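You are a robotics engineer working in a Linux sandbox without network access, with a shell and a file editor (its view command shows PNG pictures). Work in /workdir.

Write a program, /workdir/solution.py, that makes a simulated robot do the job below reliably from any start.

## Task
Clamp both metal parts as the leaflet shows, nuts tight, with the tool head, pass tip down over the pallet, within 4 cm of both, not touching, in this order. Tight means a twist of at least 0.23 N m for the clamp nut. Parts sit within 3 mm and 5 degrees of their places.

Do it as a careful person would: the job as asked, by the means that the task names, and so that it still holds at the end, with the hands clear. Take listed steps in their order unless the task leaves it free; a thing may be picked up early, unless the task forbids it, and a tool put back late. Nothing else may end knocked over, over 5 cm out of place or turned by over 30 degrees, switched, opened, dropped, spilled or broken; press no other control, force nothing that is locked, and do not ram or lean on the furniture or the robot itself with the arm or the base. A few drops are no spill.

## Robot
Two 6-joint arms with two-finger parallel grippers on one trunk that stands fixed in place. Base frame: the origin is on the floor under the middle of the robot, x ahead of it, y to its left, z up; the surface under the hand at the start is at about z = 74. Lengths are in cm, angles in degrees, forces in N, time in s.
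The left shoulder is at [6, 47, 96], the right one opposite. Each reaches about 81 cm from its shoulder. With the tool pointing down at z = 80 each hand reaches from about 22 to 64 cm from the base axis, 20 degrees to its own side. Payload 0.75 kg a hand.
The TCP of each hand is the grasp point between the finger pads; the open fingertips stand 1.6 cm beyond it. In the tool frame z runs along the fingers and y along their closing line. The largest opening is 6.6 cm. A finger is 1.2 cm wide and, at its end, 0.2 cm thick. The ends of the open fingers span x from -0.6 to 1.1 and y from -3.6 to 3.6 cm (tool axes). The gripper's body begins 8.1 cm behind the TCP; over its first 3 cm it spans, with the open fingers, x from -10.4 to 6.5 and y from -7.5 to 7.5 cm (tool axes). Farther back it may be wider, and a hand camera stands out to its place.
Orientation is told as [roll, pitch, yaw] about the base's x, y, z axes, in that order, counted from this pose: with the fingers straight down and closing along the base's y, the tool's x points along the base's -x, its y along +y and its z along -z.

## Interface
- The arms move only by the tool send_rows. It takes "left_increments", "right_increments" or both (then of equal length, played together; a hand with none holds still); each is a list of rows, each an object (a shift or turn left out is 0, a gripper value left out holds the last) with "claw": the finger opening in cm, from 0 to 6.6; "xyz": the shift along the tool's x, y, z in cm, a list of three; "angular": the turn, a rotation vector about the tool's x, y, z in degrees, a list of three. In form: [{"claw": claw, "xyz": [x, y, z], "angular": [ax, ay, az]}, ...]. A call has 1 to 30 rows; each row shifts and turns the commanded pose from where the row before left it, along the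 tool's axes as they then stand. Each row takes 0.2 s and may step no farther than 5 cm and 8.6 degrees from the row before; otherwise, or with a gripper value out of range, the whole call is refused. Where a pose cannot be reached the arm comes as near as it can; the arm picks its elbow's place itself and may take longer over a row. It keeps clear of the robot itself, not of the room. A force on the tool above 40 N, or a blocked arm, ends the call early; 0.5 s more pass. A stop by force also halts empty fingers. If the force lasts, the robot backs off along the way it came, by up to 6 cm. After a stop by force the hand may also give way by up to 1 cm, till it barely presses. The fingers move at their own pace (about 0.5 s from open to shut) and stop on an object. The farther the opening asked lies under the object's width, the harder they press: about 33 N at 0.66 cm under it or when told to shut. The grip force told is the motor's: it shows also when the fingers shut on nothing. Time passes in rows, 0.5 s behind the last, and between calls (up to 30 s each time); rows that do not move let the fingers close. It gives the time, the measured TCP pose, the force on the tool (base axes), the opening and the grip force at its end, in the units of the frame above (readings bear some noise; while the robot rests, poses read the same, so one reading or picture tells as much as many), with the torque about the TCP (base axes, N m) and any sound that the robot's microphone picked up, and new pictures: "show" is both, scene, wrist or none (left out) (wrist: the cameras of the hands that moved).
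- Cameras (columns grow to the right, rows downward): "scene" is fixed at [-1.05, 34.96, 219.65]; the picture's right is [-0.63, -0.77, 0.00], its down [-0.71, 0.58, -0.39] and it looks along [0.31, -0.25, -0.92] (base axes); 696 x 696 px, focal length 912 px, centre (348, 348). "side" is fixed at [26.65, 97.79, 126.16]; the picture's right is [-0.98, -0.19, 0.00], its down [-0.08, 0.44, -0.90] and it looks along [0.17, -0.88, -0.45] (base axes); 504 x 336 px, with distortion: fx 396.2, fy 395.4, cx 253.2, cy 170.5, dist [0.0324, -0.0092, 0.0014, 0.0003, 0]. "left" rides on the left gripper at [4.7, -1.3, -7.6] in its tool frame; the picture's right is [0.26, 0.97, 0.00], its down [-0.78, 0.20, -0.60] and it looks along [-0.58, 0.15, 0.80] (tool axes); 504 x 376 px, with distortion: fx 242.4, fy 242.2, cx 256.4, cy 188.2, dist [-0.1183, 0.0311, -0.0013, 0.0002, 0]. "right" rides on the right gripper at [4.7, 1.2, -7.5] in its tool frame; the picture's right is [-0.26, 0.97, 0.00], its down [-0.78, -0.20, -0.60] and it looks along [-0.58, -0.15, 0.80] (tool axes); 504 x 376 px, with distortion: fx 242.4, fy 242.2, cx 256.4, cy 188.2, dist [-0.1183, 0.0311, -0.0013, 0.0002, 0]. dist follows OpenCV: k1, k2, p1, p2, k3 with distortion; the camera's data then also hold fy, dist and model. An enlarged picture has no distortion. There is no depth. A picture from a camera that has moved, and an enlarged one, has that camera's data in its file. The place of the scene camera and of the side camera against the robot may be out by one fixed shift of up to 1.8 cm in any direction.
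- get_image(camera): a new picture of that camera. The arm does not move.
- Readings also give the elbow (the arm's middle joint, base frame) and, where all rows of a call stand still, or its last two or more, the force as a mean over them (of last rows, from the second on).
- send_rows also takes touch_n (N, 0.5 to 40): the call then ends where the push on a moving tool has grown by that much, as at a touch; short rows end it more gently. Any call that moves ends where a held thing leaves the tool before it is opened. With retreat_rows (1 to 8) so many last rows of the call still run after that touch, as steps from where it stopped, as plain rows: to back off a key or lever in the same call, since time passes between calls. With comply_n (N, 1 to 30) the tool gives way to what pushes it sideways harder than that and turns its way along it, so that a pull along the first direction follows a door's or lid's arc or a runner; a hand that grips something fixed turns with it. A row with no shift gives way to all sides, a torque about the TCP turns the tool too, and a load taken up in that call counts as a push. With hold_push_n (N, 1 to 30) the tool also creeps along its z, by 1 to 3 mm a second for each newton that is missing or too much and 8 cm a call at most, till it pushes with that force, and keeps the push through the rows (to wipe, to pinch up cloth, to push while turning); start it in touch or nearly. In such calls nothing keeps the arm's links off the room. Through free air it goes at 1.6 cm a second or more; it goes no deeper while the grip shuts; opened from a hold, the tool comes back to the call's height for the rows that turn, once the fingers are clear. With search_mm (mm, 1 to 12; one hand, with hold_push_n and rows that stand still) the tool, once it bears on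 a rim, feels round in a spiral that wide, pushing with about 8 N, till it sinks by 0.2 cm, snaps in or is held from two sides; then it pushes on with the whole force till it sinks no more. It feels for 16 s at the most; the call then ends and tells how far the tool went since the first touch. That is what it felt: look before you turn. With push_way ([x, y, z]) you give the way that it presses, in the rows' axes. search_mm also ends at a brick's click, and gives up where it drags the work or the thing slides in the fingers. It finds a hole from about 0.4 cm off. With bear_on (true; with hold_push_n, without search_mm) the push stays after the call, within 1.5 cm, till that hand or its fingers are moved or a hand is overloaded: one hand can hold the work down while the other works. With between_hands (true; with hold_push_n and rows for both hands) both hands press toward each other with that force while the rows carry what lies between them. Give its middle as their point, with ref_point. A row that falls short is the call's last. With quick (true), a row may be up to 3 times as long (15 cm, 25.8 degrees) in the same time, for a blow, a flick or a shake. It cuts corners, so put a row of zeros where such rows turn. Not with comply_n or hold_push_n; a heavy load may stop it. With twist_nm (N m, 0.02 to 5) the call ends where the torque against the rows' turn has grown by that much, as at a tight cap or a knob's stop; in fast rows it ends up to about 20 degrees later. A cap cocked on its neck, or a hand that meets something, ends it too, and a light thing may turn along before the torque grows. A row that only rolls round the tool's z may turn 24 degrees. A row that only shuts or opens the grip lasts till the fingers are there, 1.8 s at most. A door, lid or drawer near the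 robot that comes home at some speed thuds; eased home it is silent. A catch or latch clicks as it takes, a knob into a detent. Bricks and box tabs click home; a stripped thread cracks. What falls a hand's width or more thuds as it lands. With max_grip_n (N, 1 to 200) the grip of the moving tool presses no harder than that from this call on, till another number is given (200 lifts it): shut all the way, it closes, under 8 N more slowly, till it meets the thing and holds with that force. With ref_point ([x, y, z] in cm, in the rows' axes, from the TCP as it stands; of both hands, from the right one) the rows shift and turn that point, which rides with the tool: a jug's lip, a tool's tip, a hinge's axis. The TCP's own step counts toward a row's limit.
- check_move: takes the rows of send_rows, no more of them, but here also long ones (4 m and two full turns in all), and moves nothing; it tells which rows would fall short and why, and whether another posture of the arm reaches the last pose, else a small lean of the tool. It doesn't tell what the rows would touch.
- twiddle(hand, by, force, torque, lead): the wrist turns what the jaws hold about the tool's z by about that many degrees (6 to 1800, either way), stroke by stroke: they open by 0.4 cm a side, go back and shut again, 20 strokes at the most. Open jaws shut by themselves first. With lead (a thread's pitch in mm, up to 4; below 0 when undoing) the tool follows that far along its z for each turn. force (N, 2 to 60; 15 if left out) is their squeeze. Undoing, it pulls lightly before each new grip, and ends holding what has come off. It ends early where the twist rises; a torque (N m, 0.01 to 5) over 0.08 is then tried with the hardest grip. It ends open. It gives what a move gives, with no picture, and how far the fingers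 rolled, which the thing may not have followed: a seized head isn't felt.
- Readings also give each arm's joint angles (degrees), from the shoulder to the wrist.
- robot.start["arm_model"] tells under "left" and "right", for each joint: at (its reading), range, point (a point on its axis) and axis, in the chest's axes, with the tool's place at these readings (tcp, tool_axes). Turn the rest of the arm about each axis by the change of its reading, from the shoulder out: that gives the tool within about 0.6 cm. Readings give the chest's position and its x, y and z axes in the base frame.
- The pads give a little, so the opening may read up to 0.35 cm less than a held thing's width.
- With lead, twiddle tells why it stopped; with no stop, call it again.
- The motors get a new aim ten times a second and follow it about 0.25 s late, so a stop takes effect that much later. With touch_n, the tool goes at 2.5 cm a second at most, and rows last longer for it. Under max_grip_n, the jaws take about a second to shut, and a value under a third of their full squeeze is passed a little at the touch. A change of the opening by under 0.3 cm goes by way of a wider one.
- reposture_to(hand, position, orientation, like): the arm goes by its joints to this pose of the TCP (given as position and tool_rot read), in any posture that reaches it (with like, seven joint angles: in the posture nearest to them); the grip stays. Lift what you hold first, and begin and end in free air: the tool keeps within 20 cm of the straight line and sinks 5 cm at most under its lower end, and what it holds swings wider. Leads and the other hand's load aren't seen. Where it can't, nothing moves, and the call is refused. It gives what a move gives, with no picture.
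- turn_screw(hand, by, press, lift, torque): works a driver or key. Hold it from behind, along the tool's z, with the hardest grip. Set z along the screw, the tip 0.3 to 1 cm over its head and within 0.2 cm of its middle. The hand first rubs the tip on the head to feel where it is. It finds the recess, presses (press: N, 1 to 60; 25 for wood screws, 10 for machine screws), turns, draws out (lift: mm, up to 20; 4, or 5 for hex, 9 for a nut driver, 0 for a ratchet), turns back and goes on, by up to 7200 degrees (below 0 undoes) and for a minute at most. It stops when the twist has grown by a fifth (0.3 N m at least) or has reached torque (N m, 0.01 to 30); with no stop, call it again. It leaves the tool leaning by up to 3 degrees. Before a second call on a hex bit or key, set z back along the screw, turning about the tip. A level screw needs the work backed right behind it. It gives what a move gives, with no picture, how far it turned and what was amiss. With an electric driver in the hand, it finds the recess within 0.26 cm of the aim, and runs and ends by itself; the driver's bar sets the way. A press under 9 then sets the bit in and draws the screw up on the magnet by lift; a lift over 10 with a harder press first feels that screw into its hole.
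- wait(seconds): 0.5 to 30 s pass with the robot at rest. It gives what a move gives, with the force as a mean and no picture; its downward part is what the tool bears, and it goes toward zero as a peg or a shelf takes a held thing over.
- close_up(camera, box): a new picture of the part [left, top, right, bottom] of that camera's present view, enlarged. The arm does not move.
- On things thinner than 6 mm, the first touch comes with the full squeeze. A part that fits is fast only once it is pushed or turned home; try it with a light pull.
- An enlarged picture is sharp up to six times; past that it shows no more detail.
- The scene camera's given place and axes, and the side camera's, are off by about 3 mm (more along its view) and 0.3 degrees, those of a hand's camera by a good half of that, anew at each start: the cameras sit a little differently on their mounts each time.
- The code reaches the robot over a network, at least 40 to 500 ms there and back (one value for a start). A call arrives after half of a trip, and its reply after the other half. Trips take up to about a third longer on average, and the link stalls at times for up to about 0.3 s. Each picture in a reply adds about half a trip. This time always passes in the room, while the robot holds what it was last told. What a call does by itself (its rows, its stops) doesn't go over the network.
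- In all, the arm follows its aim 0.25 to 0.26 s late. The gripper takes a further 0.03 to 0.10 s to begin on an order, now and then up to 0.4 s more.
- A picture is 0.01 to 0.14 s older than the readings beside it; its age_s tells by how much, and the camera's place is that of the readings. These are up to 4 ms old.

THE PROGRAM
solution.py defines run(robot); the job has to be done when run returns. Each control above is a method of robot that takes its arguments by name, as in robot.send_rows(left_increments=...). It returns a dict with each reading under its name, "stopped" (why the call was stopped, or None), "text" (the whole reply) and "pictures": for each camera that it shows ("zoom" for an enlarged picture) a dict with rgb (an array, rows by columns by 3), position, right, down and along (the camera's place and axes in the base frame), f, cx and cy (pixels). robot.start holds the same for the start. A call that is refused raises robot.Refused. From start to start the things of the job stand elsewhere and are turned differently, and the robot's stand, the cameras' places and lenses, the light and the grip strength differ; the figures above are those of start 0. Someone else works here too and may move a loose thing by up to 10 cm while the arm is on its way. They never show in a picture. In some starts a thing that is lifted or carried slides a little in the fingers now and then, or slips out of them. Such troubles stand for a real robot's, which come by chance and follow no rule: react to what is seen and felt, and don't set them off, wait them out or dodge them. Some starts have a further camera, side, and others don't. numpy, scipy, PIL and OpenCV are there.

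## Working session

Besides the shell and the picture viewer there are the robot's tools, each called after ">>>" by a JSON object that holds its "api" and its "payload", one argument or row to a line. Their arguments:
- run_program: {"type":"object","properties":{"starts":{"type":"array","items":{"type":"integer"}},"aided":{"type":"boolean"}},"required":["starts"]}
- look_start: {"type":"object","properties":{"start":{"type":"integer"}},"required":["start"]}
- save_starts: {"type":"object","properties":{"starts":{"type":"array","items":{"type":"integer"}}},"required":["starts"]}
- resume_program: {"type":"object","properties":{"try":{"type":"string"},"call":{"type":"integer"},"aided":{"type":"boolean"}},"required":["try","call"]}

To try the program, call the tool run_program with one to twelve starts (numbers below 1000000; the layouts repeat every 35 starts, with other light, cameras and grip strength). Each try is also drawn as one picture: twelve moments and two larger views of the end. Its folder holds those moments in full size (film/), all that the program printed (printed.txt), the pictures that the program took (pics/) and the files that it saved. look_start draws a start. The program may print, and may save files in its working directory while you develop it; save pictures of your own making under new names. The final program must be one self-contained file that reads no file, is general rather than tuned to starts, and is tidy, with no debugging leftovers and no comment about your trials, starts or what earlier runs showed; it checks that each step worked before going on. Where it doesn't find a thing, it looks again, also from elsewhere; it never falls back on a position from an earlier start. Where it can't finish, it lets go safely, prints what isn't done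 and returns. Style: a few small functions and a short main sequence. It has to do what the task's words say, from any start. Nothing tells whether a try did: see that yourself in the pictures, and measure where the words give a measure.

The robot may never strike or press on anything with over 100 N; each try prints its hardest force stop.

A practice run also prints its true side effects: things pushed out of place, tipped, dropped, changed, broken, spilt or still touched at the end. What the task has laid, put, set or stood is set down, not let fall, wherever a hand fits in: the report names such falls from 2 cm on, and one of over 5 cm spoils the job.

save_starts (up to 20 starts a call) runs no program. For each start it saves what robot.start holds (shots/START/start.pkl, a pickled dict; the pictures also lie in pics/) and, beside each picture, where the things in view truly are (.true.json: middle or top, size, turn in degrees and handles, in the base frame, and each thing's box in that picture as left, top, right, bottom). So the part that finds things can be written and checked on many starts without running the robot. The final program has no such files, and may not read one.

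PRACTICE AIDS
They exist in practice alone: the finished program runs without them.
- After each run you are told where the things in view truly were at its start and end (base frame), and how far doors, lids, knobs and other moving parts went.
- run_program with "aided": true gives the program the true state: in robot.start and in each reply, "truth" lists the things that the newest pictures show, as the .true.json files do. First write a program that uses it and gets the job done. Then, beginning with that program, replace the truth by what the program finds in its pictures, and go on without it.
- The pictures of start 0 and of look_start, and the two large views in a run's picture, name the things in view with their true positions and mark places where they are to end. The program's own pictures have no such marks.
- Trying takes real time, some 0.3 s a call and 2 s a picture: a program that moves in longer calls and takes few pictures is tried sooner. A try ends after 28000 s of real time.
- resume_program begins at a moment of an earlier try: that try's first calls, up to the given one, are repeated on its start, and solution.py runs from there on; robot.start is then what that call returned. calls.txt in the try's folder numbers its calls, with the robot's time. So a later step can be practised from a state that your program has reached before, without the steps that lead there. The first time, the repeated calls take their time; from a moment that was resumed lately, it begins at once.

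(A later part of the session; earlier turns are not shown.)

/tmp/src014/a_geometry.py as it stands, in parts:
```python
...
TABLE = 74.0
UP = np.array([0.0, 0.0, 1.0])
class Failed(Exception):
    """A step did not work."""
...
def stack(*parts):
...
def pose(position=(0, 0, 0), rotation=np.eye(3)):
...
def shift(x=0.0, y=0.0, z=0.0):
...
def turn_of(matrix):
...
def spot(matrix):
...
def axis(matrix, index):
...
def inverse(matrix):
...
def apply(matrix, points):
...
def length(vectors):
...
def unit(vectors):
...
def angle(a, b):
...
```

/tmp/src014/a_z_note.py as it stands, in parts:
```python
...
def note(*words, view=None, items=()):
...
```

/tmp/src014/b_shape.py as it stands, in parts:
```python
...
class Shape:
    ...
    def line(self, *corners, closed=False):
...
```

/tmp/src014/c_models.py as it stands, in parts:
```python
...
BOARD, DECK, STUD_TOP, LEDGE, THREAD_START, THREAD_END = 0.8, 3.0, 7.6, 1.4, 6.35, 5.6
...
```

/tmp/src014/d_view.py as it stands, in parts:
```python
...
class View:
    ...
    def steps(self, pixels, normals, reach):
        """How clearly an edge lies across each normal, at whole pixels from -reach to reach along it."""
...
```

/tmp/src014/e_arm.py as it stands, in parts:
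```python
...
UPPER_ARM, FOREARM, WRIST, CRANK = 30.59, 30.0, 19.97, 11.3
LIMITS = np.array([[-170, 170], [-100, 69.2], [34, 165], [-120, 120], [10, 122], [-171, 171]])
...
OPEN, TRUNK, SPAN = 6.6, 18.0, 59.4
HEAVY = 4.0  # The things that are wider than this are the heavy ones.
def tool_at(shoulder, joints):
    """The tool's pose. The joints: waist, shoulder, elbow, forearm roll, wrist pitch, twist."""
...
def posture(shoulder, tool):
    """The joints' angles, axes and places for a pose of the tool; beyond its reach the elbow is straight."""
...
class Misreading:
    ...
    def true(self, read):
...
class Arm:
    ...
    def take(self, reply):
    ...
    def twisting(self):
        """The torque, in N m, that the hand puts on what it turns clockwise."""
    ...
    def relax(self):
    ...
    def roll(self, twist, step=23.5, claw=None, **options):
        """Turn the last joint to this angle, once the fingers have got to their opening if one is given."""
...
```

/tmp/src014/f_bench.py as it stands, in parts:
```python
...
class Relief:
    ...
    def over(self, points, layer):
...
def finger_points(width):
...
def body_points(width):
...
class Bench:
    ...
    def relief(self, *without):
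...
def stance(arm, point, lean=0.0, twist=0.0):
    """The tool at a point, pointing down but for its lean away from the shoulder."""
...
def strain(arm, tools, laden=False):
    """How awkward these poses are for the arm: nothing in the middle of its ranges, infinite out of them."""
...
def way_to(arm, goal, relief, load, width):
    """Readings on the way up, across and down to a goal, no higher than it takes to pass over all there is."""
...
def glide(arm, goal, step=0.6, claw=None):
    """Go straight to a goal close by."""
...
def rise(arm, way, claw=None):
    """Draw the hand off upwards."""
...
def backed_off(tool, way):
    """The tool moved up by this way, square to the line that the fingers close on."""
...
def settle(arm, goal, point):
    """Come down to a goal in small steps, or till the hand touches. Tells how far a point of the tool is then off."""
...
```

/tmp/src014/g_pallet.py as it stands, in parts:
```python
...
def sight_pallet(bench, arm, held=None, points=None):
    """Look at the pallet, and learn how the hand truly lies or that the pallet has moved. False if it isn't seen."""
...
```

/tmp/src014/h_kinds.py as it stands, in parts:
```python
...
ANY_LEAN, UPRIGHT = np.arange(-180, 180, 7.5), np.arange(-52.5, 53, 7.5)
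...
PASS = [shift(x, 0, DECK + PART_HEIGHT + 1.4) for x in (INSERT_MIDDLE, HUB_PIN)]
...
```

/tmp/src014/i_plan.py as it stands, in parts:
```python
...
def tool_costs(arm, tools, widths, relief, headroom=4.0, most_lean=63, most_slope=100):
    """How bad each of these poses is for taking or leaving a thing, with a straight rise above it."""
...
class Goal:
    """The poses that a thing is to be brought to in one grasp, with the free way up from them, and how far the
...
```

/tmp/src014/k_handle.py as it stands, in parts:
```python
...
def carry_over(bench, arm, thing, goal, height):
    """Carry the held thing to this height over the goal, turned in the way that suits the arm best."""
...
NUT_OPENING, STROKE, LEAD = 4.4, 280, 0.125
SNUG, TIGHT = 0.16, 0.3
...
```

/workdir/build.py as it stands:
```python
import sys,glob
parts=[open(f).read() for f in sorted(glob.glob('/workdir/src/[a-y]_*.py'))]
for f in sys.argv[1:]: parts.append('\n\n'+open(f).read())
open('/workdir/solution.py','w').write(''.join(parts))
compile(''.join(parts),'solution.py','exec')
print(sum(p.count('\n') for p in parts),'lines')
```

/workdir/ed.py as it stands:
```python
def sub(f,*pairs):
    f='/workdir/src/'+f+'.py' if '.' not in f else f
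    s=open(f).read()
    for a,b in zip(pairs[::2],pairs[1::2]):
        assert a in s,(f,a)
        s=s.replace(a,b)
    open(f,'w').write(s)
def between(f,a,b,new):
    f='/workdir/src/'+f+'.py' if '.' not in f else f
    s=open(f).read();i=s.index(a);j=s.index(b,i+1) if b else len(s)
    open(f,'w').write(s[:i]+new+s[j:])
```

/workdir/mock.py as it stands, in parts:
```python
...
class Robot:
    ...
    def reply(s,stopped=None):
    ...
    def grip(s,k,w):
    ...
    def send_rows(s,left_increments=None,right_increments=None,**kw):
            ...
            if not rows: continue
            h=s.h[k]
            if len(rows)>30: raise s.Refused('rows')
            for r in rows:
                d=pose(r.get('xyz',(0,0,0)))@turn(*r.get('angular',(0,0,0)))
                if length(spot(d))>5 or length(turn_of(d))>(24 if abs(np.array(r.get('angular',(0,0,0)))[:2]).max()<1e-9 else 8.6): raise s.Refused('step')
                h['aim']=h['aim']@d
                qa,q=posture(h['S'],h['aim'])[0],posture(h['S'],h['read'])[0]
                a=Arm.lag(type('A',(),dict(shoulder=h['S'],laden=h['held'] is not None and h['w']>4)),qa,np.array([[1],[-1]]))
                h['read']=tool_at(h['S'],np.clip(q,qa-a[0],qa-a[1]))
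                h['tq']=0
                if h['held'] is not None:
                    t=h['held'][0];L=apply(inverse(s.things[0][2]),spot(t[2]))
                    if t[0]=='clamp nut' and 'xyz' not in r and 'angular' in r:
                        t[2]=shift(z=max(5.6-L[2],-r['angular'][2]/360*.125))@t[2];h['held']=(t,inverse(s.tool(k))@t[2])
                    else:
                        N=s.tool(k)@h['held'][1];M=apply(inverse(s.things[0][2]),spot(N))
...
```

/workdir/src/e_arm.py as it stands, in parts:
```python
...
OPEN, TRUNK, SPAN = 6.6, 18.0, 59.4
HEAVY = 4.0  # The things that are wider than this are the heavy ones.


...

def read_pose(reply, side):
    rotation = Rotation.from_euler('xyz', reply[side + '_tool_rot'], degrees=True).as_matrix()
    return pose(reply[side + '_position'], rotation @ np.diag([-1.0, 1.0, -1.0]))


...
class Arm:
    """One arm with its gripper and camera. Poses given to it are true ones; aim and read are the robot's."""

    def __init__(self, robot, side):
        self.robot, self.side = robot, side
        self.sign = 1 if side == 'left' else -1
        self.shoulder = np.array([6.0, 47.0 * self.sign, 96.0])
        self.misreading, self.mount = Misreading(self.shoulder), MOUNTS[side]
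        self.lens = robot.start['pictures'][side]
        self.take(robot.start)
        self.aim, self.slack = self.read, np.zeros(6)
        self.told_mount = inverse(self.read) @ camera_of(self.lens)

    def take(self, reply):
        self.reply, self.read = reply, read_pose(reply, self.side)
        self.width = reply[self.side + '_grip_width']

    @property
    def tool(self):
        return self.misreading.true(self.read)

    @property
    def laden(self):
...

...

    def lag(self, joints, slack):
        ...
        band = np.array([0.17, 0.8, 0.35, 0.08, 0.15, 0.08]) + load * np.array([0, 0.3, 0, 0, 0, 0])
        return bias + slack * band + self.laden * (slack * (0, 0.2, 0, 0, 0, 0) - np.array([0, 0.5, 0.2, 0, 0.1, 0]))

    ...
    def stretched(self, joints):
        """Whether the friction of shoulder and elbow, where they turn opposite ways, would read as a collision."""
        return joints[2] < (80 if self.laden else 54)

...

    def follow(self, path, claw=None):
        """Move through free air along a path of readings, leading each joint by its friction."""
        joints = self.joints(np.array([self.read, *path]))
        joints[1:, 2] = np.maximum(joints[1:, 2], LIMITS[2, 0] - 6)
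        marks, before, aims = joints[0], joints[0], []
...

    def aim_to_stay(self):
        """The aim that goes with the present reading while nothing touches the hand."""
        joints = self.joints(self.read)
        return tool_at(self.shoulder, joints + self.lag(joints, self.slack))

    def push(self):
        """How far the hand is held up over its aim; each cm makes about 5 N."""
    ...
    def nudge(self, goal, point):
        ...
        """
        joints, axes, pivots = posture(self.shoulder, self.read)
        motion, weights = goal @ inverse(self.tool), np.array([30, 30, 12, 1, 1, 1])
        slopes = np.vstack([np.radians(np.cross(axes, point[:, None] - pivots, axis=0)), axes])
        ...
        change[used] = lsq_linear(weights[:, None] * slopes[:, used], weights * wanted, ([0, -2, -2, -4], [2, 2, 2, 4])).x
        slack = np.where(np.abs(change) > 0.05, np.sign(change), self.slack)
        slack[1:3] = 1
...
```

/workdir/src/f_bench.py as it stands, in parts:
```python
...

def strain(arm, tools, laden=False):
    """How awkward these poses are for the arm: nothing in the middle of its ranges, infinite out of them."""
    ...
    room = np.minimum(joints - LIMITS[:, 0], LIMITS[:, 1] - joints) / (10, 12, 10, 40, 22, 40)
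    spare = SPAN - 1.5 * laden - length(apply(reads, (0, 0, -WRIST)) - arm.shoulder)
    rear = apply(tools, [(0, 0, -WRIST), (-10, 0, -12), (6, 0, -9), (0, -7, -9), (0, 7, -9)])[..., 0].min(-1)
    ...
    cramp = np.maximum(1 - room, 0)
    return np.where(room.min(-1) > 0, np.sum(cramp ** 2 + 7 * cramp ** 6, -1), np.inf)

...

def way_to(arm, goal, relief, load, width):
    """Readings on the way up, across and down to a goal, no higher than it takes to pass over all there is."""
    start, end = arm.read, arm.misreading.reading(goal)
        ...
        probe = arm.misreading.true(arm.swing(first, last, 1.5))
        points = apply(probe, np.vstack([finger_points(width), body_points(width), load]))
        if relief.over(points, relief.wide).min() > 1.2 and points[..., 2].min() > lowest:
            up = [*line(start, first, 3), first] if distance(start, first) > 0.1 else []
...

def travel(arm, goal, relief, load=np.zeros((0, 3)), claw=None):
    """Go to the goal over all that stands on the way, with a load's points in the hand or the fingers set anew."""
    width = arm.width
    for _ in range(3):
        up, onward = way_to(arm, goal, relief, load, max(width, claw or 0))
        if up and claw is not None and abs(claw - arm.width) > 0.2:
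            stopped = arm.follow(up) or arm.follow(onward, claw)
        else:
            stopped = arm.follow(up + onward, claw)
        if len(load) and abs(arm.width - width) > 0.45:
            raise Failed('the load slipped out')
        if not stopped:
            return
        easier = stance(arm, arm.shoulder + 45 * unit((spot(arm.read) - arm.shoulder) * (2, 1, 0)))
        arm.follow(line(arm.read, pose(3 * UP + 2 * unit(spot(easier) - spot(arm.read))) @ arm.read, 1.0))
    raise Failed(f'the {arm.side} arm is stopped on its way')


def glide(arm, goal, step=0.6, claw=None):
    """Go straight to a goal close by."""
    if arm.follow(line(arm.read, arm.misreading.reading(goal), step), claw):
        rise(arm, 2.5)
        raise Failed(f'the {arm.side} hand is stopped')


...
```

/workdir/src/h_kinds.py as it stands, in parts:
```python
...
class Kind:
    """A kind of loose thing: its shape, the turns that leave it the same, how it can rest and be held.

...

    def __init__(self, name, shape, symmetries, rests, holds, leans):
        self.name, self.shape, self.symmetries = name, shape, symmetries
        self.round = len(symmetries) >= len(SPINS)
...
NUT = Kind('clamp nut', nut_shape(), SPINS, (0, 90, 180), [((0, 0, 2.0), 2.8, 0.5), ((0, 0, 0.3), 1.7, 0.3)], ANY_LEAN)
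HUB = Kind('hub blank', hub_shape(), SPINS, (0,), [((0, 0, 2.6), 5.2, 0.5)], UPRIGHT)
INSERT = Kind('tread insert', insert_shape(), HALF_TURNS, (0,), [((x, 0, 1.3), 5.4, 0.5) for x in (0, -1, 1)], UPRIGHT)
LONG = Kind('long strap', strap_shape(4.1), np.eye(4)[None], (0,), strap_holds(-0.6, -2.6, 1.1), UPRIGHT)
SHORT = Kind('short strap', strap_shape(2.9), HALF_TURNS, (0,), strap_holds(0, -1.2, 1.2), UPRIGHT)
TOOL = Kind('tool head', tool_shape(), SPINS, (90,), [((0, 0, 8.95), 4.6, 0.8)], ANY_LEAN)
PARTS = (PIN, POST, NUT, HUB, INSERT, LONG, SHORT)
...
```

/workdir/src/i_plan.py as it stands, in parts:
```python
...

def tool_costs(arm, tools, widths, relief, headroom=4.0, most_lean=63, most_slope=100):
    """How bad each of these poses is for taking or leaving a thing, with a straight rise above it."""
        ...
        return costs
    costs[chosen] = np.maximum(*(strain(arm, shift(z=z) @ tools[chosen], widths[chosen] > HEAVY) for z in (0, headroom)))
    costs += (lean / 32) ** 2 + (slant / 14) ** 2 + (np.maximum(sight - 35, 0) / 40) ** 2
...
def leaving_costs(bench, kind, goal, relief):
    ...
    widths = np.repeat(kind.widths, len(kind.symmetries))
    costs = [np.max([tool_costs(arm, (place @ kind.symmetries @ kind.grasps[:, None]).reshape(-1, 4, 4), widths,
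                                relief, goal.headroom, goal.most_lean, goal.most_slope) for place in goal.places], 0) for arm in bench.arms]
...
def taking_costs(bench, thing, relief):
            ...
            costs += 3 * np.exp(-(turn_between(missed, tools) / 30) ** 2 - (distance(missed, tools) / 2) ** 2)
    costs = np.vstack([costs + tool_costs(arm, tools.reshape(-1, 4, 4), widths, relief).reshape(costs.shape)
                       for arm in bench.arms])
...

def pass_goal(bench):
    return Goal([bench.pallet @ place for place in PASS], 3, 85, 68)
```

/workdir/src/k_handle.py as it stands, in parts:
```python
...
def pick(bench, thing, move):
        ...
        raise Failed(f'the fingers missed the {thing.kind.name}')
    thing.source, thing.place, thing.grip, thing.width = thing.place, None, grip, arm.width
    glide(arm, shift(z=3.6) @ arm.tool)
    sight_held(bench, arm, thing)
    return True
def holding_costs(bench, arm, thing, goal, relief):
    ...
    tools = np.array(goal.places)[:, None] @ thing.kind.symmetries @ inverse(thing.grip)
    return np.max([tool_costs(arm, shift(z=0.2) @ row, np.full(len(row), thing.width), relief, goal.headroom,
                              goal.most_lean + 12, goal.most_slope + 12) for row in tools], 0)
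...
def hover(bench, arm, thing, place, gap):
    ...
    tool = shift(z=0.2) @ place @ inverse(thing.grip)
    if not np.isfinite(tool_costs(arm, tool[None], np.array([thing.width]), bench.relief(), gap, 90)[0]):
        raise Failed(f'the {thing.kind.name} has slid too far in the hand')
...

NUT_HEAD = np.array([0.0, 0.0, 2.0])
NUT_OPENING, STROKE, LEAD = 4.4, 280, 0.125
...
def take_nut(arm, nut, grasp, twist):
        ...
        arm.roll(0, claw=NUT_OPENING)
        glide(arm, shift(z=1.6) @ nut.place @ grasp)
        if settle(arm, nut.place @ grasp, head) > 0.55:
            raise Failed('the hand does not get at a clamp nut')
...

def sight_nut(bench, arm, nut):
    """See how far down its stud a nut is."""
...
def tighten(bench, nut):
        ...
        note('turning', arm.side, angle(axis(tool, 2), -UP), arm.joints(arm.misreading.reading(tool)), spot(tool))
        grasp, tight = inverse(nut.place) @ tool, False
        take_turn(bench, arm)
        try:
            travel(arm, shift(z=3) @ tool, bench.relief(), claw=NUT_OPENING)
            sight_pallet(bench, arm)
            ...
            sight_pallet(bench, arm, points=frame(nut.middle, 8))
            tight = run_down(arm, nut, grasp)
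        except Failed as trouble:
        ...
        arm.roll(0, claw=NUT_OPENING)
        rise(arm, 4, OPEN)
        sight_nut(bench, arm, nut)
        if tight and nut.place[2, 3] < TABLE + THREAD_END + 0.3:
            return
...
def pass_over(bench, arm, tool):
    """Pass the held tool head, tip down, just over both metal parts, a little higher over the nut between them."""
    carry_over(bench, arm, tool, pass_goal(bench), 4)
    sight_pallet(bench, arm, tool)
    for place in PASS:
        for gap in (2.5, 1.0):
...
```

```bash
cd /workdir; cat > /tmp/e.py <<'EOF'
from ed import *
sub('e_arm',
"HEAVY = 4.0  # The things that are wider than this are the heavy ones.\n","",
"def read_pose(reply, side):",
'''def effort(joints, weight):
    """The shoulder's load, with this weight in the hand, as a share of what its motor surely lifts."""
    elbow = UPPER_ARM * np.sin(np.radians(joints[..., 1] + CRANK))
    wrist = elbow + FOREARM * np.sin(np.radians(joints[..., 1] + joints[..., 2]))
    tool = tool_at(0 * UP, joints * (0, 1, 1, 1, 1, 1))[..., 0, 3]
    return (0.32 * elbow + 0.33 * wrist + (0.2 + 0.042 * weight) * tool) / 44.5


def steering(shoulder, read, motion, point, weights, limits):
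    """The change of the joints, within limits, that comes nearest to a small motion, with weights on how far the
    point is then off. The shoulder only goes down."""
    _, axes, pivots = posture(shoulder, read)
    slopes = np.vstack([np.radians(np.cross(axes, point[:, None] - pivots, axis=0)), axes])
    wanted, weights = np.r_[apply(motion, point) - point, turn_of(motion)], np.r_[weights, 1, 1, 1]
    bounds = np.multiply(limits, (-1, 0, -1, -1, -1, -1)) - 1e-6, limits
    return lsq_linear(weights[:, None] * slopes, weights * wanted, bounds, method='bvls').x


def read_pose(reply, side):''',
'''    """One arm with its gripper and camera. Poses given to it are true ones; aim and read are the robot's."""
''','''    """One arm with its gripper and camera. aim and read are poses as the robot tells them, tool is the true one, and
    weight is that of the thing in the hand."""
''',
'''        self.width = reply[self.side + '_grip_width']
''','''        self.width, self.squeeze = reply[self.side + '_grip_width'], reply[self.side + '_finger_force']
        if self.width < 1 or self.squeeze < 10:
            self.weight = 0.0
''',
'''        self.take(robot.start)
''','''        self.weight = 0.0
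        self.take(robot.start)
''',
'''    @property
    def laden(self):
        return self.width > HEAVY and self.reply[self.side + '_finger_force'] > 10

''','',
"bias + slack * band + self.laden * (slack * (0, 0.2, 0, 0, 0, 0) - np.array([0, 0.5, 0.2, 0, 0.1, 0]))",
"bias + slack * band + self.weight * (slack * (0, 0.06, 0, 0, 0, 0) - np.array([0, 0.14, 0.06, 0, 0.03, 0]))",
"(80 if self.laden else 54)","54 + 6 * self.weight",
'''    def follow(self, path, claw=None):
        """Move through free air along a path of readings, leading each joint by its friction."""
        joints = self.joints(np.array([self.read, *path]))
''','''    def spared(self, path):
        """The joints along a path of readings, with elbow and wrist standing in for a shoulder too laden to lift."""
        joints = self.joints(np.array([self.read, *path]))
        for before, after, goal in zip(joints, joints[1:], path):
            if after[1] < before[1] and effort(before, self.weight) > 1:
                start = tool_at(self.shoulder, before)
                after[:] = before + steering(self.shoulder, start, goal @ inverse(start), spot(start), (6, 6, 10),
                                             (6, 0, 8, 8, 10, 10))
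        return joints

    def follow(self, path, claw=None):
        """Move through free air along a path of readings, leading each joint by its friction."""
        joints = self.spared(path)
''')
between('e_arm',"        joints, axes, pivots = posture(self.shoulder, self.read)\n        motion, weights","        slack = np.where(np.abs(change) > 0.05",
'''        joints = self.joints(self.read)
        limits = (0, 2, 0, 2, 2, 4) if joints[4] > 30 else (2, 2, 0, 0, 2, 4)
        change = steering(self.shoulder, self.read, goal @ inverse(self.tool), point, (30, 30, 12), limits)
''')
sub('f_bench',"def strain(arm, tools, laden=False):","def strain(arm, tools, weight=0.0):",
"SPAN - 1.5 * laden -","SPAN - 0.4 * weight -",
"    return np.where(room.min(-1) > 0, np.sum(cramp ** 2 + 7 * cramp ** 6, -1), np.inf)",
"""    burden = 40 * np.maximum(effort(joints, weight) - 0.98, 0)
    return np.where(room.min(-1) > 0, np.sum(cramp ** 2 + 7 * cramp ** 6, -1) + burden, np.inf)""",
"def travel(arm, goal,",'''def draw_in(arm, relief, points):
    """Raise the hand with the elbow and fold it in with the wrist till the shoulder can lift its load, and lift it."""
    now, shares = arm.joints(arm.read), np.arange(1, 17) / 16
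    changes = np.array(list(itertools.product([0], [0], range(-35, -4, 5), range(-80, 81, 20), range(0, 101, 10),
                                              range(-120, 121, 40))))
    changes = changes[((now + changes > LIMITS[:, 0]) & (now + changes < LIMITS[:, 1]))[:, 2:].all(1)]
    ends = now + changes
    tilts = angle(axis(inverse(tool_at(arm.shoulder, ends)), 2), axis(inverse(arm.read), 2))
    costs = 100 * np.maximum(effort(ends, arm.weight) - 0.97, 0) + length(changes) / 100 + tilts / 60
    costs += np.maximum(48 - ends[:, 2], 0) / 10
    least = np.minimum(relief.over(apply(arm.tool, points), relief.wide).min() - 0.3 + 8 * shares, 1.5)
    for change in changes[np.argsort(costs)[:800]]:
        path = now + change * np.minimum(np.outer(shares, (1, 1, 2, 1, 1, 1)), 1)
        probe = arm.misreading.true(tool_at(arm.shoulder, path))
        if (relief.over(apply(probe, points), relief.wide).min(-1) > least).all():
            lifts = np.linspace((0, -3, 0, 0, 0, 0), (0, -12, 0, 0, 0, 0), 4)
            lifts = np.vstack([lifts, lifts[-1] + np.linspace((0, -3, 5, 0, 0, 0), (0, -12, 20, 0, 0, 0), 4)])
            note('DRAW IN', now, change, effort(now, arm.weight), effort(now + change, arm.weight))
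            return arm.follow(tool_at(arm.shoulder, np.vstack([path, path[-1] + lifts])))
    raise Failed(f'the {arm.side} arm does not lift its load')


def travel(arm, goal,''',
'''        if up and claw is not None and abs(claw - arm.width) > 0.2:
''','''        if (arm.spared(up + onward)[1:] - arm.joints(np.array(up + onward)))[:, 1].max() > 5:
            stopped = draw_in(arm, relief, np.vstack([finger_points(width), body_points(width), load])) or 'not there'
        elif up and claw is not None and abs(claw - arm.width) > 0.2:
''')
between('f_bench',"def travel(arm, goal,","def glide(",'''def travel(arm, goal, relief, load=np.zeros((0, 3)), claw=None):
    """Go to the goal over all that stands on the way, with a load's points in the hand or the fingers set anew."""
    width = arm.width
    points = np.vstack([finger_points(max(width, claw or 0)), body_points(max(width, claw or 0)), load])
    for _ in range(3):
        up, onward = way_to(arm, goal, relief, points)
        if (arm.spared(up + onward)[1:] - arm.joints(np.array(up + onward)))[:, 1].max() > 5:
            draw_in(arm, relief, points)
            up, onward = way_to(arm, goal, relief, points)
        if up and claw is not None and abs(claw - arm.width) > 0.2:
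            stopped = arm.follow(up) or arm.follow(onward, claw)
        else:
            stopped = arm.follow(up + onward, claw)
        if len(load) and abs(arm.width - width) > 0.45:
            raise Failed('the load slipped out')
        if not stopped:
            return
        easier = stance(arm, arm.shoulder + 45 * unit((spot(arm.read) - arm.shoulder) * (2, 1, 0)))
        arm.follow(line(arm.read, pose(3 * UP + 2 * unit(spot(easier) - spot(arm.read))) @ arm.read, 1.0))
    raise Failed(f'the {arm.side} arm is stopped on its way')


''')
sub('f_bench',"def way_to(arm, goal, relief, load, width):","def way_to(arm, goal, relief, points):",
'''        points = apply(probe, np.vstack([finger_points(width), body_points(width), load]))
        if relief.over(points, relief.wide).min() > 1.2 and points[..., 2].min() > lowest:''',
'''        swept = apply(probe, points)
        if relief.over(swept, relief.wide).min() > 1.2 and swept[..., 2].min() > lowest:''',
'''no higher than it takes to pass over all there is.''','''just high enough for these points of the tool to pass.''',
"            return arm.follow(tool_at(arm.shoulder, np.vstack([path, path[-1] + lifts])))\n",
"            arm.follow(tool_at(arm.shoulder, np.vstack([path, path[-1] + lifts])))\n            return\n")
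sub('h_kinds',"def __init__(self, name, shape, symmetries, rests, holds, leans):\n        self.name, self.shape, self.symmetries = name, shape, symmetries",
"def __init__(self, name, shape, symmetries, rests, holds, leans, weight=0.0):\n        self.name, self.shape, self.symmetries, self.weight = name, shape, symmetries, weight",
"5.2, 0.5)], UPRIGHT)","5.2, 0.5)], UPRIGHT, 1.4)","for x in (0, -1, 1)], UPRIGHT)","for x in (0, -1, 1)], UPRIGHT, 2.9)","4.6, 0.8)], ANY_LEAN)","4.6, 0.8)], ANY_LEAN, 3.5)",
"how it can rest and be held.","how it can rest and be held, its weight.")
sub('i_plan',"def tool_costs(arm, tools, widths, relief,","def tool_costs(arm, kind, tools, widths, relief,","widths[chosen] > HEAVY","kind.weight",
"tool_costs(arm, (place @","tool_costs(arm, kind, (place @","tool_costs(arm, tools.reshape","tool_costs(arm, kind, tools.reshape",
'''def pass_goal(bench):
    return Goal([bench.pallet @ place for place in PASS], 3, 85, 68)''','''def pass_goal(bench, places=PASS):
    return Goal([bench.pallet @ place for place in places], 3, 85, 68)''')
sub('k_handle',"tool_costs(arm, shift(z=0.2) @ row,","tool_costs(arm, thing.kind, shift(z=0.2) @ row,","tool_costs(arm, tool[None],","tool_costs(arm, thing.kind, tool[None],",
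"thing.place, None, grip, arm.width\n","thing.place, None, grip, arm.width\n    arm.weight = thing.kind.weight\n",
'''    carry_over(bench, arm, tool, pass_goal(bench), 4)
    sight_pallet(bench, arm, tool)
    for place in PASS:''','''    places = sorted(PASS, key=lambda place: length(spot(bench.pallet @ place) - arm.shoulder))
    carry_over(bench, arm, tool, pass_goal(bench, places), 4)
    sight_pallet(bench, arm, tool)
    for place in places:''')
between('k_handle',"NUT_HEAD = ","def sight_nut",'''NUT_OPENING, STROKE, SNUG = 4.2, 120, 0.15
PADS = np.array([0.25, 0.0, 1.6])


def turning_pose(bench, nut):
    """The arm, and its tool's pose, that holds a nut most nearly upright, with the fingertips past its head."""
    leans = np.arange(0, 45, 1.5)
    tips = stack(*spot(nut.place)[:2], TABLE + THREAD_END + 1.15 + 0.02 * leans)
    choices = []
    for arm in bench.arms:
        tools = stance(arm, tips, leans) @ pose(-PADS)
        costs = np.maximum(strain(arm, tools), strain(arm, shift(z=3) @ tools)) + leans / 3
        choices.append((costs.min(), arm, tools[costs.argmin()]))
    return min(choices, key=lambda choice: choice[0])[1:]


def take_nut(arm, tool, twist):
    """Take hold of a nut with the last joint at this angle. A hand that has crept off is first set over it anew."""
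    if length(apply(arm.tool, (0, 0, 1.6)) - apply(tool, (0, 0, 1.6))) > 0.5:
        arm.roll(0, claw=NUT_OPENING)
        glide(arm, backed_off(tool, 2))
        if settle(arm, tool, PADS) > 0.55:
            raise Failed('the hand does not get at a clamp nut')
        arm.relax()
    arm.roll(twist, claw=NUT_OPENING)
    arm.grip(0)
    if not 2.2 < arm.width < 3.3:
        raise Failed('the fingers missed a clamp nut')


def turn_nut(arm, twist, step, **options):
    """Turn the held nut till the last joint is at this angle. True if the call's own limit of torque ended that."""
    before = arm.joints(arm.read)[5]
    stopped = arm.roll(twist, step, **options)
    note('stroke', arm.joints(arm.read)[5] - before, arm.twisting(), arm.width, spot(arm.tool), arm.squeeze, arm.reply[arm.side + '_wrist_force'], stopped and stopped[30:70])
    if stopped and 'torque' not in stopped:
        raise Failed('the hand is stopped at a clamp nut')
    return bool(stopped)


def run_down(arm, tool):
    """Turn a nut stroke by stroke till it is snug, and then bit by bit as hard as the grip allows, or amply hard.

    Tells the twist that it has held against, as a mean over three steps.
    """
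    best, tries = 0, 0
    for _ in range(28):
        take_nut(arm, tool, -STROKE / 2)
        if turn_nut(arm, STROKE / 2, 11, twist_nm=SNUG) or arm.twisting() > SNUG + 0.1:
            take_nut(arm, tool, -30)
            torques = [0, 0]
            for twist in range(-25, 21, 5):
                turn_nut(arm, twist, 2)
                torques.append(arm.twisting())
                best = max(best, np.mean(torques[-3:]))
                if best > np.clip(0.0135 * arm.squeeze, TIGHT + 0.02, 0.36):
                    return best
            tries += best > TIGHT
            if tries == 2:
                break
    return best


''')
sub('k_handle',"NUT_OPENING, STROKE, SNUG = 4.2, 120, 0.15","NUT_OPENING, STROKE = 4.2, 120\nSNUG, TIGHT = 0.15, 0.27",
"grasp, tight = inverse(nut.place) @ tool, False","grasp, twist = inverse(bench.pallet) @ tool, 0",
"travel(arm, shift(z=3) @ tool,","travel(arm, backed_off(tool, 4),",
"glide(arm, shift(z=1.6) @ nut.place @ grasp)\n            sight_pallet","glide(arm, backed_off(bench.pallet @ grasp, 2.5))\n            sight_pallet",
"tight = run_down(arm, nut, grasp)","twist = run_down(arm, bench.pallet @ grasp)\n            note('TWIST', twist)",
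"if tight and nut.place","if twist > TIGHT and nut.place",
"        rise(arm, 4, OPEN)\n","        rise(arm, 2.5)\n        rise(arm, 2, OPEN)\n")
sub('mock.py',"laden=h['held'] is not None and h['w']>4","weight=3.5*(h['held'] is not None and h['w']>4)")
EOF
python3 - < /tmp/e.py; cat mock.py
```

```text
"""Offline stand-in for the robot: python3 mock.py START  (runs solution.py in /tmp/mockSTART)"""
import sys,os,runpy,pickle,cv2,numpy as np
sys.path.insert(0,'/workdir')
from dev import truth_of
G=runpy.run_path('/workdir/solution.py');G=G['pose'].__globals__
globals().update({k:v for k,v in G.items() if not k.startswith('__')})
SH={'pallet':(pallet_shape(),(225,215,220),3.8),'dowel pin':(pin_shape(),(200,195,190),1.3),'heel post':(post_shape(),(120,110,105),1.3),'clamp nut':(nut_shape(),(30,28,28),1.3),'hub blank':(hub_shape(),(140,140,150),1.9),'tread insert':(insert_shape(),(150,140,145),1.9),'long strap':(strap_shape(4.1),(75,68,92),.6),'short strap':(strap_shape(2.9),(80,60,55),.6),'tool head':(tool_shape(),(130,125,125),7.25)}
def faces(sh):
    if not hasattr(sh,'faces'):
        sh.faces=[]
        for c,pl in zip(sh.corners,sh.solids):
            sh.faces.append([(p,c[abs(c@p[:3]+p[3])<3e-3]) for p in pl])
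    return sh.faces
class Robot:
    class Refused(Exception): pass
    def __init__(s,n):
        rng=np.random.default_rng(n);s.rng=rng
        st=pickle.load(open(f'/workdir/shots/{n%35}/start.pkl','rb'));s.t=0;s.things=[];s.truth=truth_of(n)
        for o in s.truth:
            if o['name'] in SH:
                sh,col,h=SH[o['name']];tilt=o['tilt'] if o['tilt']>45 else 0
                P=pose(o['centre'])@turn(z=o['yaw']+90*(45<tilt<135))@turn(y=tilt)@shift(x=.6*(o['name']=='long strap'),z=-h)
                s.things.append([o['name'],sh,P,col])
            elif 'board' in o['name']:
                sh=board_shape(o['name'][0]=='c').box((-10,10),(-15,15),(0,.8))
                s.things.append([o['name'],sh,pose((*o['centre'][:2],74))@turn(z=o['yaw']),(80,100,128)])
        y=s.things[0][2][1,3]
        s.things.append(['leaflet',Shape().solid([(a,b,c) for a,c in((0,0),(14.8,26.5),(19.3,0)) for b in(-21,21)]),pose((max(64,s.things[0][2][0,3]+20),y,74)),(235,230,215)])
        s.h={}
        for side,sg in(('left',1),('right',-1)):
            m=Misreading(np.array([6,47*sg,96.]));m.state[:12]=rng.normal(size=12)*m.SPREAD[:12]*.8
            s.h[side]=dict(read=read_pose(st,side),aim=read_pose(st,side),w=6.6,m=m,mount=pose(rng.normal(size=3)*.1)@MOUNTS[side],held=None,S=m.shoulder)
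        s.start=s.reply();s.start['pictures']={k:dict(st['pictures'][k],**s.cam(k)) for k in s.h}
        if os.environ.get('AIDED'): s.start['truth']=s.truth
    def cam(s,k):
        c=s.h[k]['read']@MOUNTS[k];return dict(position=spot(c),right=c[:3,0],down=c[:3,1],along=c[:3,2])
    def tool(s,k): return s.h[k]['m'].true(s.h[k]['read'])
    def reply(s,stopped=None):
        o=dict(stopped=stopped,text='',time_s=s.t,pictures={})
        for k,h in s.h.items():
            o[k+'_position']=spot(h['read']).round(2);o[k+'_tool_rot']=Rotation.from_matrix(h['read'][:3,:3]@np.diag([-1.,1,-1])).as_euler('xyz',degrees=True).round(1)
            o[k+'_grip_width']=h['w'];o[k+'_finger_force']=33.*(h['held'] is not None);o[k+'_wrist_force']=np.zeros(3);o[k+'_wrist_torque']=np.array([0,0,h.get('tq',0)])
        return o
    def wait(s,seconds): s.t+=seconds;return s.reply()
    def grip(s,k,w):
        h=s.h[k];T=s.tool(k)
        if h['held'] is not None:
            if w>h['w']+.2: h['held']=None;h['w']=w
            return
        if w<h['w']:
            ys=np.arange(-h['w']/2,h['w']/2,.02)
            for t in s.things[1:]:
                ins=np.any([t[1].gap(apply(inverse(t[2])@T,stack(.3,ys,z)))<0 for z in(1.5,1.2,.9)],0)
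                if ins.any() and np.ptp(ys[ins])>w:
                    t[2]=T@shift(y=-ys[ins].mean())@inverse(T)@t[2];h['held']=(t,inverse(T)@t[2]);h['w']=np.ptp(ys[ins])-.2;return
        h['w']=w
    def send_rows(s,left_increments=None,right_increments=None,**kw):
        for k,rows in(('left',left_increments),('right',right_increments)):
            if not rows: continue
            h=s.h[k]
            if len(rows)>30: raise s.Refused('rows')
            for r in rows:
                d=pose(r.get('xyz',(0,0,0)))@turn(*r.get('angular',(0,0,0)))
                if length(spot(d))>5 or length(turn_of(d))>(24 if abs(np.array(r.get('angular',(0,0,0)))[:2]).max()<1e-9 else 8.6): raise s.Refused('step')
                h['aim']=h['aim']@d
                qa,q=posture(h['S'],h['aim'])[0],posture(h['S'],h['read'])[0]
                a=Arm.lag(type('A',(),dict(shoulder=h['S'],weight=3.5*(h['held'] is not None and h['w']>4))),qa,np.array([[1],[-1]]))
                h['read']=tool_at(h['S'],np.clip(q,qa-a[0],qa-a[1]))
                h['tq']=0
                if h['held'] is not None:
                    t=h['held'][0];L=apply(inverse(s.things[0][2]),spot(t[2]))
                    if t[0]=='clamp nut' and 'xyz' not in r and 'angular' in r:
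                        t[2]=shift(z=max(5.6-L[2],-r['angular'][2]/360*.125))@t[2];h['held']=(t,inverse(s.tool(k))@t[2])
                    else:
                        N=s.tool(k)@h['held'][1];M=apply(inverse(s.things[0][2]),spot(N))
                        if abs(M[1])<.5 and abs(M[0])<18 and t[0]!='tool head': low={'dowel pin':1.6+2.6*(N[2,2]<0),'heel post':1.8,'clamp nut':min(6.35,L[2]),'long strap':4.4,'short strap':4.4}.get(t[0],3);up=74+low-N[2,3]
                        else: up=74+.8*any('board' in b[0] and (abs(apply(inverse(b[2]),spot(N))[:2])<(10,15)).all() for b in s.things)-apply(N,t[1].extent())[:,2].min()
                        if up>0: h['read']=shift(z=up)@h['read']
                        t[2]=s.tool(k)@h['held'][1]
                    h['tq']=.4*(t[0]=='clamp nut' and L[2]<5.63)
                if 'claw' in r: s.grip(k,r['claw'])
                if h['tq']>kw.get('twist_nm',9): h['aim']=h['read'];return s.reply('the torque has grown')
                s.t+=.2
                pts=apply(s.tool(k),np.vstack([finger_points(h['w']),body_points(h['w'])]))
                for t in s.things:
                    if (h['held'] is None or t is not h['held'][0]) and length(pts-spot(t[2])).min()<32 and t[1].gap(apply(inverse(t[2]),pts)).min()<-.25: print('HIT',t[0],round(s.t,1))
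                if pts[:,2].min()<73.9: print('HIT table',round(s.t,1))
        s.t+=.6;return s.reply()
    def close_up(s,camera,box):
        h=s.h[camera];lens=s.start['pictures'][camera];b=np.array(box,float)
        c=(b.reshape(2,2)-(lens['cx'],lens['cy']))/lens['f'];c*=1-lens['dist'][0]*np.minimum(dot(c,c),1)[:,None]
        f=504/(c[1,0]-c[0,0]);cx,cy=-c[0]*f
        pic=dict(rgb=np.zeros((376,504,3),np.uint8),f=f,cx=cx,cy=cy,**s.cam(camera));v=View(pic,s.tool(camera)@h['mount'])
        im=np.empty((376,504,3),np.uint8);im[:]=(160,125,88)
        def poly(p,col):
            if ((p-v.eye)@v.camera[:3,2]).min()>.3: cv2.fillConvexPoly(im,cv2.convexHull(np.clip(v.project(p)*16,-3e5,3e5).round().astype(np.int32)),[int(x) for x in col],cv2.LINE_8,4)
        items=[]
        for n,sh,P,col in s.things+[['hand',hand_shape(h['w']),s.tool(camera),(20,20,20)]]:
            for c,fs in zip(sh.corners,faces(sh)):
                w=apply(P,c);flat=np.ptp(c,axis=0).max()>12.9
                items.append(((not flat,w[:,2].min().round(1)-.01*length(w.mean(0)-v.eye) if n!='hand' else 999),n,P,fs,col))
        a=np.linspace(0,6.283,20)
        for _,n,P,fs,col in sorted(items,key=lambda i:i[0]):
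            e=apply(inverse(P),v.eye)
            for p,c in fs:
                if p[:3]@e+p[3]>0 and len(c)>2: poly(apply(P,c),np.array(col)*(.45+.55*max(0,(P[:3,:3]@p[:3])[2])))
            if n=='pallet':
                for x in PIN_HOLES+POST_HOLES: r=.65 if x in PIN_HOLES else .55;poly(apply(P,stack(x+r*np.cos(a),r*np.sin(a),3)),(70,65,65))
        pic['rgb']=np.clip(cv2.GaussianBlur(im,(0,0),.7)+s.rng.normal(size=im.shape)*2,0,255).astype(np.uint8);s.t+=.3
        return dict(pictures=dict(zoom=pic),stopped=None,text='')
    def tell(s,bench):
        K={k.name:k for k in STOCK};D=bench.pallet@inverse(s.things[0][2])
        for n,sh,P,col in s.things[1:]:
            if n in K: bench.things.append(Thing(K[n],D@P))
            elif n=='leaflet': bench.fixtures.append((LEAFLET,D@P))
            else: bench.fixtures+=[(PLATE,D@P),(BOARDS[n[0]=='c'],D@P)]
        bench.table[:]=(GRID[...,0]>24.5)&(abs(GRID[...,1])<66);bench.bare=bench.table>0;bench.floor=Relief(bench.fixtures)
if __name__=='__main__':
    n=int(sys.argv[1]);os.makedirs(f'/tmp/mock{n}',exist_ok=True);os.chdir(f'/tmp/mock{n}');os.system('rm -rf dbg')
    r=Robot(n);G['run'](r);P=r.things[0][2]
    print('time',round(r.t),[(t[0][:7],*spot(inverse(P)@t[2]).round(1).tolist()) for t in r.things[1:] if 'board' not in t[0] and t[0]!='leaflet'])
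```

```bash
cd /workdir; cat > /tmp/e.py <<'EOF'
from ed import *
sub('mock.py',"                h['read']=tool_at(h['S'],np.clip(q,qa-a[0],qa-a[1]))\n",
"""                wt={'tool head':3.5,'tread insert':2.9,'hub blank':1.4}.get(h['held'][0][0],0) if h['held'] else 0;qn=np.clip(q,qa-a[0],qa-a[1])
                if qn[1]<q[1] and effort(q,wt)>1.035:
                    if q[1]-qn[1]>2: print('SATURATED',round(s.t,1),q.round(),qa.round());h['aim']=h['read'];return s.reply('stopped: the force passed')
                    qn[1]=q[1]
                h['read']=tool_at(h['S'],qn)
""")
EOF
python3 - < /tmp/e.py; python3 build.py exp/main.py; (QUICK=1 python3 mock.py 4 > /tmp/m4.txt 2>&1; QUICK=1 python3 mock.py 7 > /tmp/m7.txt 2>&1) & (QUICK=1 python3 mock.py 18 > /tmp/m18.txt 2>&1;  QUICK=1 python3 mock.py 14 > /tmp/m14.txt 2>&1) & 
sed -n '/^\[46[5-9] /,$p' runs/014_start10/log.txt | cut -c1-190 | head -70; wait; tail -n 8 /tmp/m4.txt /tmp/m7.txt /tmp/m18.txt /tmp/m14.txt | cut -c1-500
```

```text
2359 lines
[466 599s] thing long strap 0.78 187 [-0.03 -0.10 -0.25] [-2.98 -0.22 -0.05] #186
[468 601s] thing long strap 0.78 187 [ 0.00  0.01 -0.02] [-0.51 -0.29 -0.04] #187
[472 606s] settled [-0.10  0.04 -0.10] [ 0.02 -0.06  0.08] 
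[473 607s] gripped 2.37 2.40 26.50
[475 609s] held long strap 0.65 0.56 157 [-0.04  0.03 -0.01] [-1.25 -0.96 -0.14] LOOSE #188
[476 612s] TROUBLE the load slipped out
[478 614s] survey [41.25  7.38 74.00]  #189
[479 614s] blob [38.39 13.37 74.00] 0.82 #190
[481 616s] survey [41.25 18.38 74.00]  #191
[483 618s] survey [41.25 -3.62 74.00]  #192
[484 618s] blob [45.44  7.18 74.00] 2.24 #193
[486 620s] survey [51.25  7.38 74.00]  #194
[488 624s] survey [31.25  7.38 74.00]  #195
[489 624s] blob [39.74 14.39 74.00] 1.36 #196
[491 628s] pallet left 0.80 370 [-0.01  0.00 -0.01] [-0.01 -0.01 -0.06] #197
[492 628s] deck long strap 0.30 [35.94  3.32 77.59] #198
[494 630s] pallet left 0.84 338 [ 0.03 -0.03  0.02] [-0.05  0.05  0.06] #199
[495 630s] deck long strap 0.31 [35.82 -4.06 77.65] #200
[498 641s] pallet right 0.79 360 [ 0.04 -0.01  0.02] [-0.04 -0.00 -0.00] #201
[499 641s] deck long strap 0.26 [38.15 -7.07 77.60] #202
[499 641s] PLAN long strap [57.78 -8.24 74.81] 0.66 10.78 right 24.99 [29.30  7.02 74.00]
[502 653s] thing long strap 0.70 125 [ 0.20  0.28 -0.70] [-0.53 -0.39  0.12] #203
[505 662s] thing long strap 0.72 145 [0.10 0.07 0.04] [-1.63  1.10 -0.30] #204
[510 672s] settled [0.00 0.10 0.35] [-0.28  0.22 -0.33] TOUCH
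[511 673s] gripped 2.37 2.40 27.10
[513 677s] held long strap 0.61 0.43 138 [ 0.16 -0.06 -0.28] [ 2.31 -2.61 -0.90] LOOSE #205
[516 689s] held long strap 0.61 0.61 122 [-0.00  0.00 -0.05] [0.08 0.21 0.16]  #206
[518 690s] held long strap 0.60 0.60 122 [ 0.00 -0.00  0.01] [ 0.09  0.17 -0.06]  #207
[518 690s]   low [ 0.08 -0.16  0.95] -0.03
[519 691s]   low [ 0.01 -0.11  0.55] 0.02
[520 692s]   low [-0.02 -0.04  0.01] -0.08
[521 693s]   low [ 0.04  0.16 -0.07] 0.30
[522 694s]   low [ 0.03  0.16 -0.09] 0.71
[523 695s]   low [ 0.05  0.18 -0.11] 1.10
[523 695s] down [ 0.05  0.18 -0.11] [ 1.11 -0.05 -0.05]
[527 700s] thing long strap 0.80 130 [ 0.10  0.07 -0.27] [-0.11  0.12  0.42] #208
[527 700s] PLAN long strap [29.15  6.74 74.66] 0.66 0.27 left 1.00 None
[530 712s] thing long strap 0.80 187 [-0.10 -0.11 -0.25] [ 0.69 -0.88 -0.09] #209
[532 714s] thing long strap 0.63 186 [-0.03  0.07 -0.06] [ 1.11  2.15 -0.10] #210
[535 718s] settled [ 0.06  0.04 -0.04] [ 0.08 -0.66  0.38] 
[536 719s] gripped 2.37 2.40 27.20
[538 721s] held long strap 0.67 0.61 154 [ 0.00  0.02 -0.17] [-1.58  0.59  0.31] LOOSE #211
[540 727s] held long strap 0.66 0.66 153 [ 0.01 -0.01 -0.07] [ 0.04  0.07 -0.29]  #212
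[541 727s] pallet left 0.76 270 [ 0.01 -0.01 -0.04] [-0.06 -0.11 -0.01] #213
[543 729s] held long strap 0.67 0.67 154 [ 0.00  0.00 -0.00] [ 0.01  0.01 -0.08]  #214
[544 729s] pallet left 0.83 96 [ 0.02 -0.01 -0.03] [-0.05  0.11 -0.01] #215
[544 729s] lined [ 0.09 -0.03  4.83] [0.15 0.04 0.13]
[546 730s] held long strap 0.65 0.65 153 [ 0.00 -0.00 -0.01] [0.03 0.00 0.02]  #216
[547 730s] pallet left 0.83 96 [-0.00 -0.02  0.03] [-0.11  0.02 -0.02] #217
[547 730s] lined [ 0.02 -0.04  4.00] [-0.08 -0.08 -0.17]
[547 730s]   low [ 0.02 -0.04  4.00] -0.03
[548 732s]   low [-0.13 -0.05  3.67] 0.09
[549 733s]   low [-0.08  0.04  3.27] -0.04
[550 734s]   low [0.04 0.02 3.23] -0.08
[551 735s]   low [ 0.02 -0.03  3.18] 0.07
[552 736s]   low [-0.05  0.03  2.79] -0.12
[553 737s]   low [-0.09  0.06  2.66] -0.04
[554 738s]   low [-0.01 -0.00  2.17] -0.18
[555 739s]   low [-0.02 -0.11  1.95] 0.06
[556 740s]   low [-0.01  0.00  1.50] 0.06
[557 741s]   low [-0.01 -0.11  1.10] 0.11
[558 742s]   low [-0.06  0.19  0.29] -0.26
[559 743s]   low [-0.01  0.09  0.25] -0.29
[560 744s]   low [-0.03  0.00  0.24] -0.30
[561 744s] held long strap 0.63 0.63 157 [ 0.00 -0.01  0.01] [-0.03  0.18  0.09]  #218
[561 744s] LOWERED long strap [0.01 0.00 0.21] [ 1.23 -0.19  0.00] [-7.4, 7.5, 2.5]
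[564 747s] pallet left 0.79 143 [ 0.02  0.03 -0.04] [ 0.23 -0.14  0.07] #219
[565 747s] thing long strap 0.81 184 [ 0.05 -0.04 -0.06] [-2.44  0.59  0.45] #220
[565 747s] thing long strap 0.54 175 [0.06 0.04 0.10] [-2.82  0.53  0.53] #221
[565 747s] thing long strap 0.56 137 [0.08 0.14 0.36] [-2.86  0.58  0.51] #222
==> /tmp/m4.txt <==
FAILED a clamp nut does not come tight
time 655 [('dowel p', -2.8, -0.0, 1.6), ('dowel p', -8.8, -0.0, 1.6), ('tread i', -6.0, 0.0, 3.0), ('hub bla', 7.8, -0.1, 3.0), ('heel po', 16.7, -0.0, 1.8), ('heel po', -16.8, -0.0, 1.8), ('long st', 13.7, 0.0, 4.4), ('long st', -13.7, 0.0, 4.5), ('short s', 2.2, 0.0, 4.4), ('clamp n', 39.7, -2.1, 0.8), ('clamp n', -13.5, 0.0, 6.4), ('clamp n', 20.7, 16.0, 0.0), ('tool he', -6.6, 13.0, 0.7)]

==> /tmp/m7.txt <==
FAILED no hub blank is to be found
time 526 [('dowel p', -2.9, 0.0, 1.6), ('dowel p', -8.8, -0.0, 1.6), ('tread i', -5.8, 0.0, 3.0), ('hub bla', 7.9, -0.1, 3.0), ('heel po', -15.8, 14.6, 0.0), ('heel po', -22.6, -0.4, 0.0), ('long st', 44.9, -9.6, 0.4), ('long st', 0.2, 12.4, 0.0), ('short s', 2.9, -11.5, 0.0), ('clamp n', 44.0, 10.2, 0.0), ('clamp n', 27.9, 15.1, 0.8), ('clamp n', 37.9, 12.6, 0.8), ('tool he', 11.8, 16.2, 2.3)]

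==> /tmp/m18.txt <==
FAILED a clamp nut does not come tight
time 742 [('dowel p', -8.8, -0.0, 1.6), ('dowel p', -2.8, -0.0, 1.6), ('tread i', -5.8, -0.0, 3.0), ('hub bla', 7.9, -0.1, 3.0), ('heel po', 16.7, -0.0, 1.8), ('heel po', -16.7, -0.0, 1.8), ('long st', -13.7, -0.0, 4.5), ('long st', 13.7, 0.0, 4.5), ('short s', 2.1, -0.0, 4.5), ('clamp n', -13.5, 0.0, 6.3), ('clamp n', 18.9, -14.5, 0.0), ('clamp n', 14.8, 11.9, 0.0), ('tool he', 21.0, 8.4, 3.1)]

==> /tmp/m14.txt <==
FAILED the short strap could not be brought to its place
time 624 [('dowel p', -8.8, -0.0, 1.6), ('dowel p', -2.8, -0.0, 1.6), ('tread i', -6.0, -0.0, 3.0), ('hub bla', 7.9, -0.1, 3.0), ('heel po', 16.7, 0.0, 1.8), ('heel po', -16.7, 0.0, 1.8), ('long st', -13.7, 0.0, 4.7), ('long st', 41.7, -9.2, 0.7), ('short s', 7.4, -13.8, 0.6), ('clamp n', 27.4, 21.6, 0.0), ('clamp n', 35.6, 12.7, 0.0), ('clamp n', 13.6, -12.9, 0.0), ('tool he', 22.0, 11.0, 1.4)]
```

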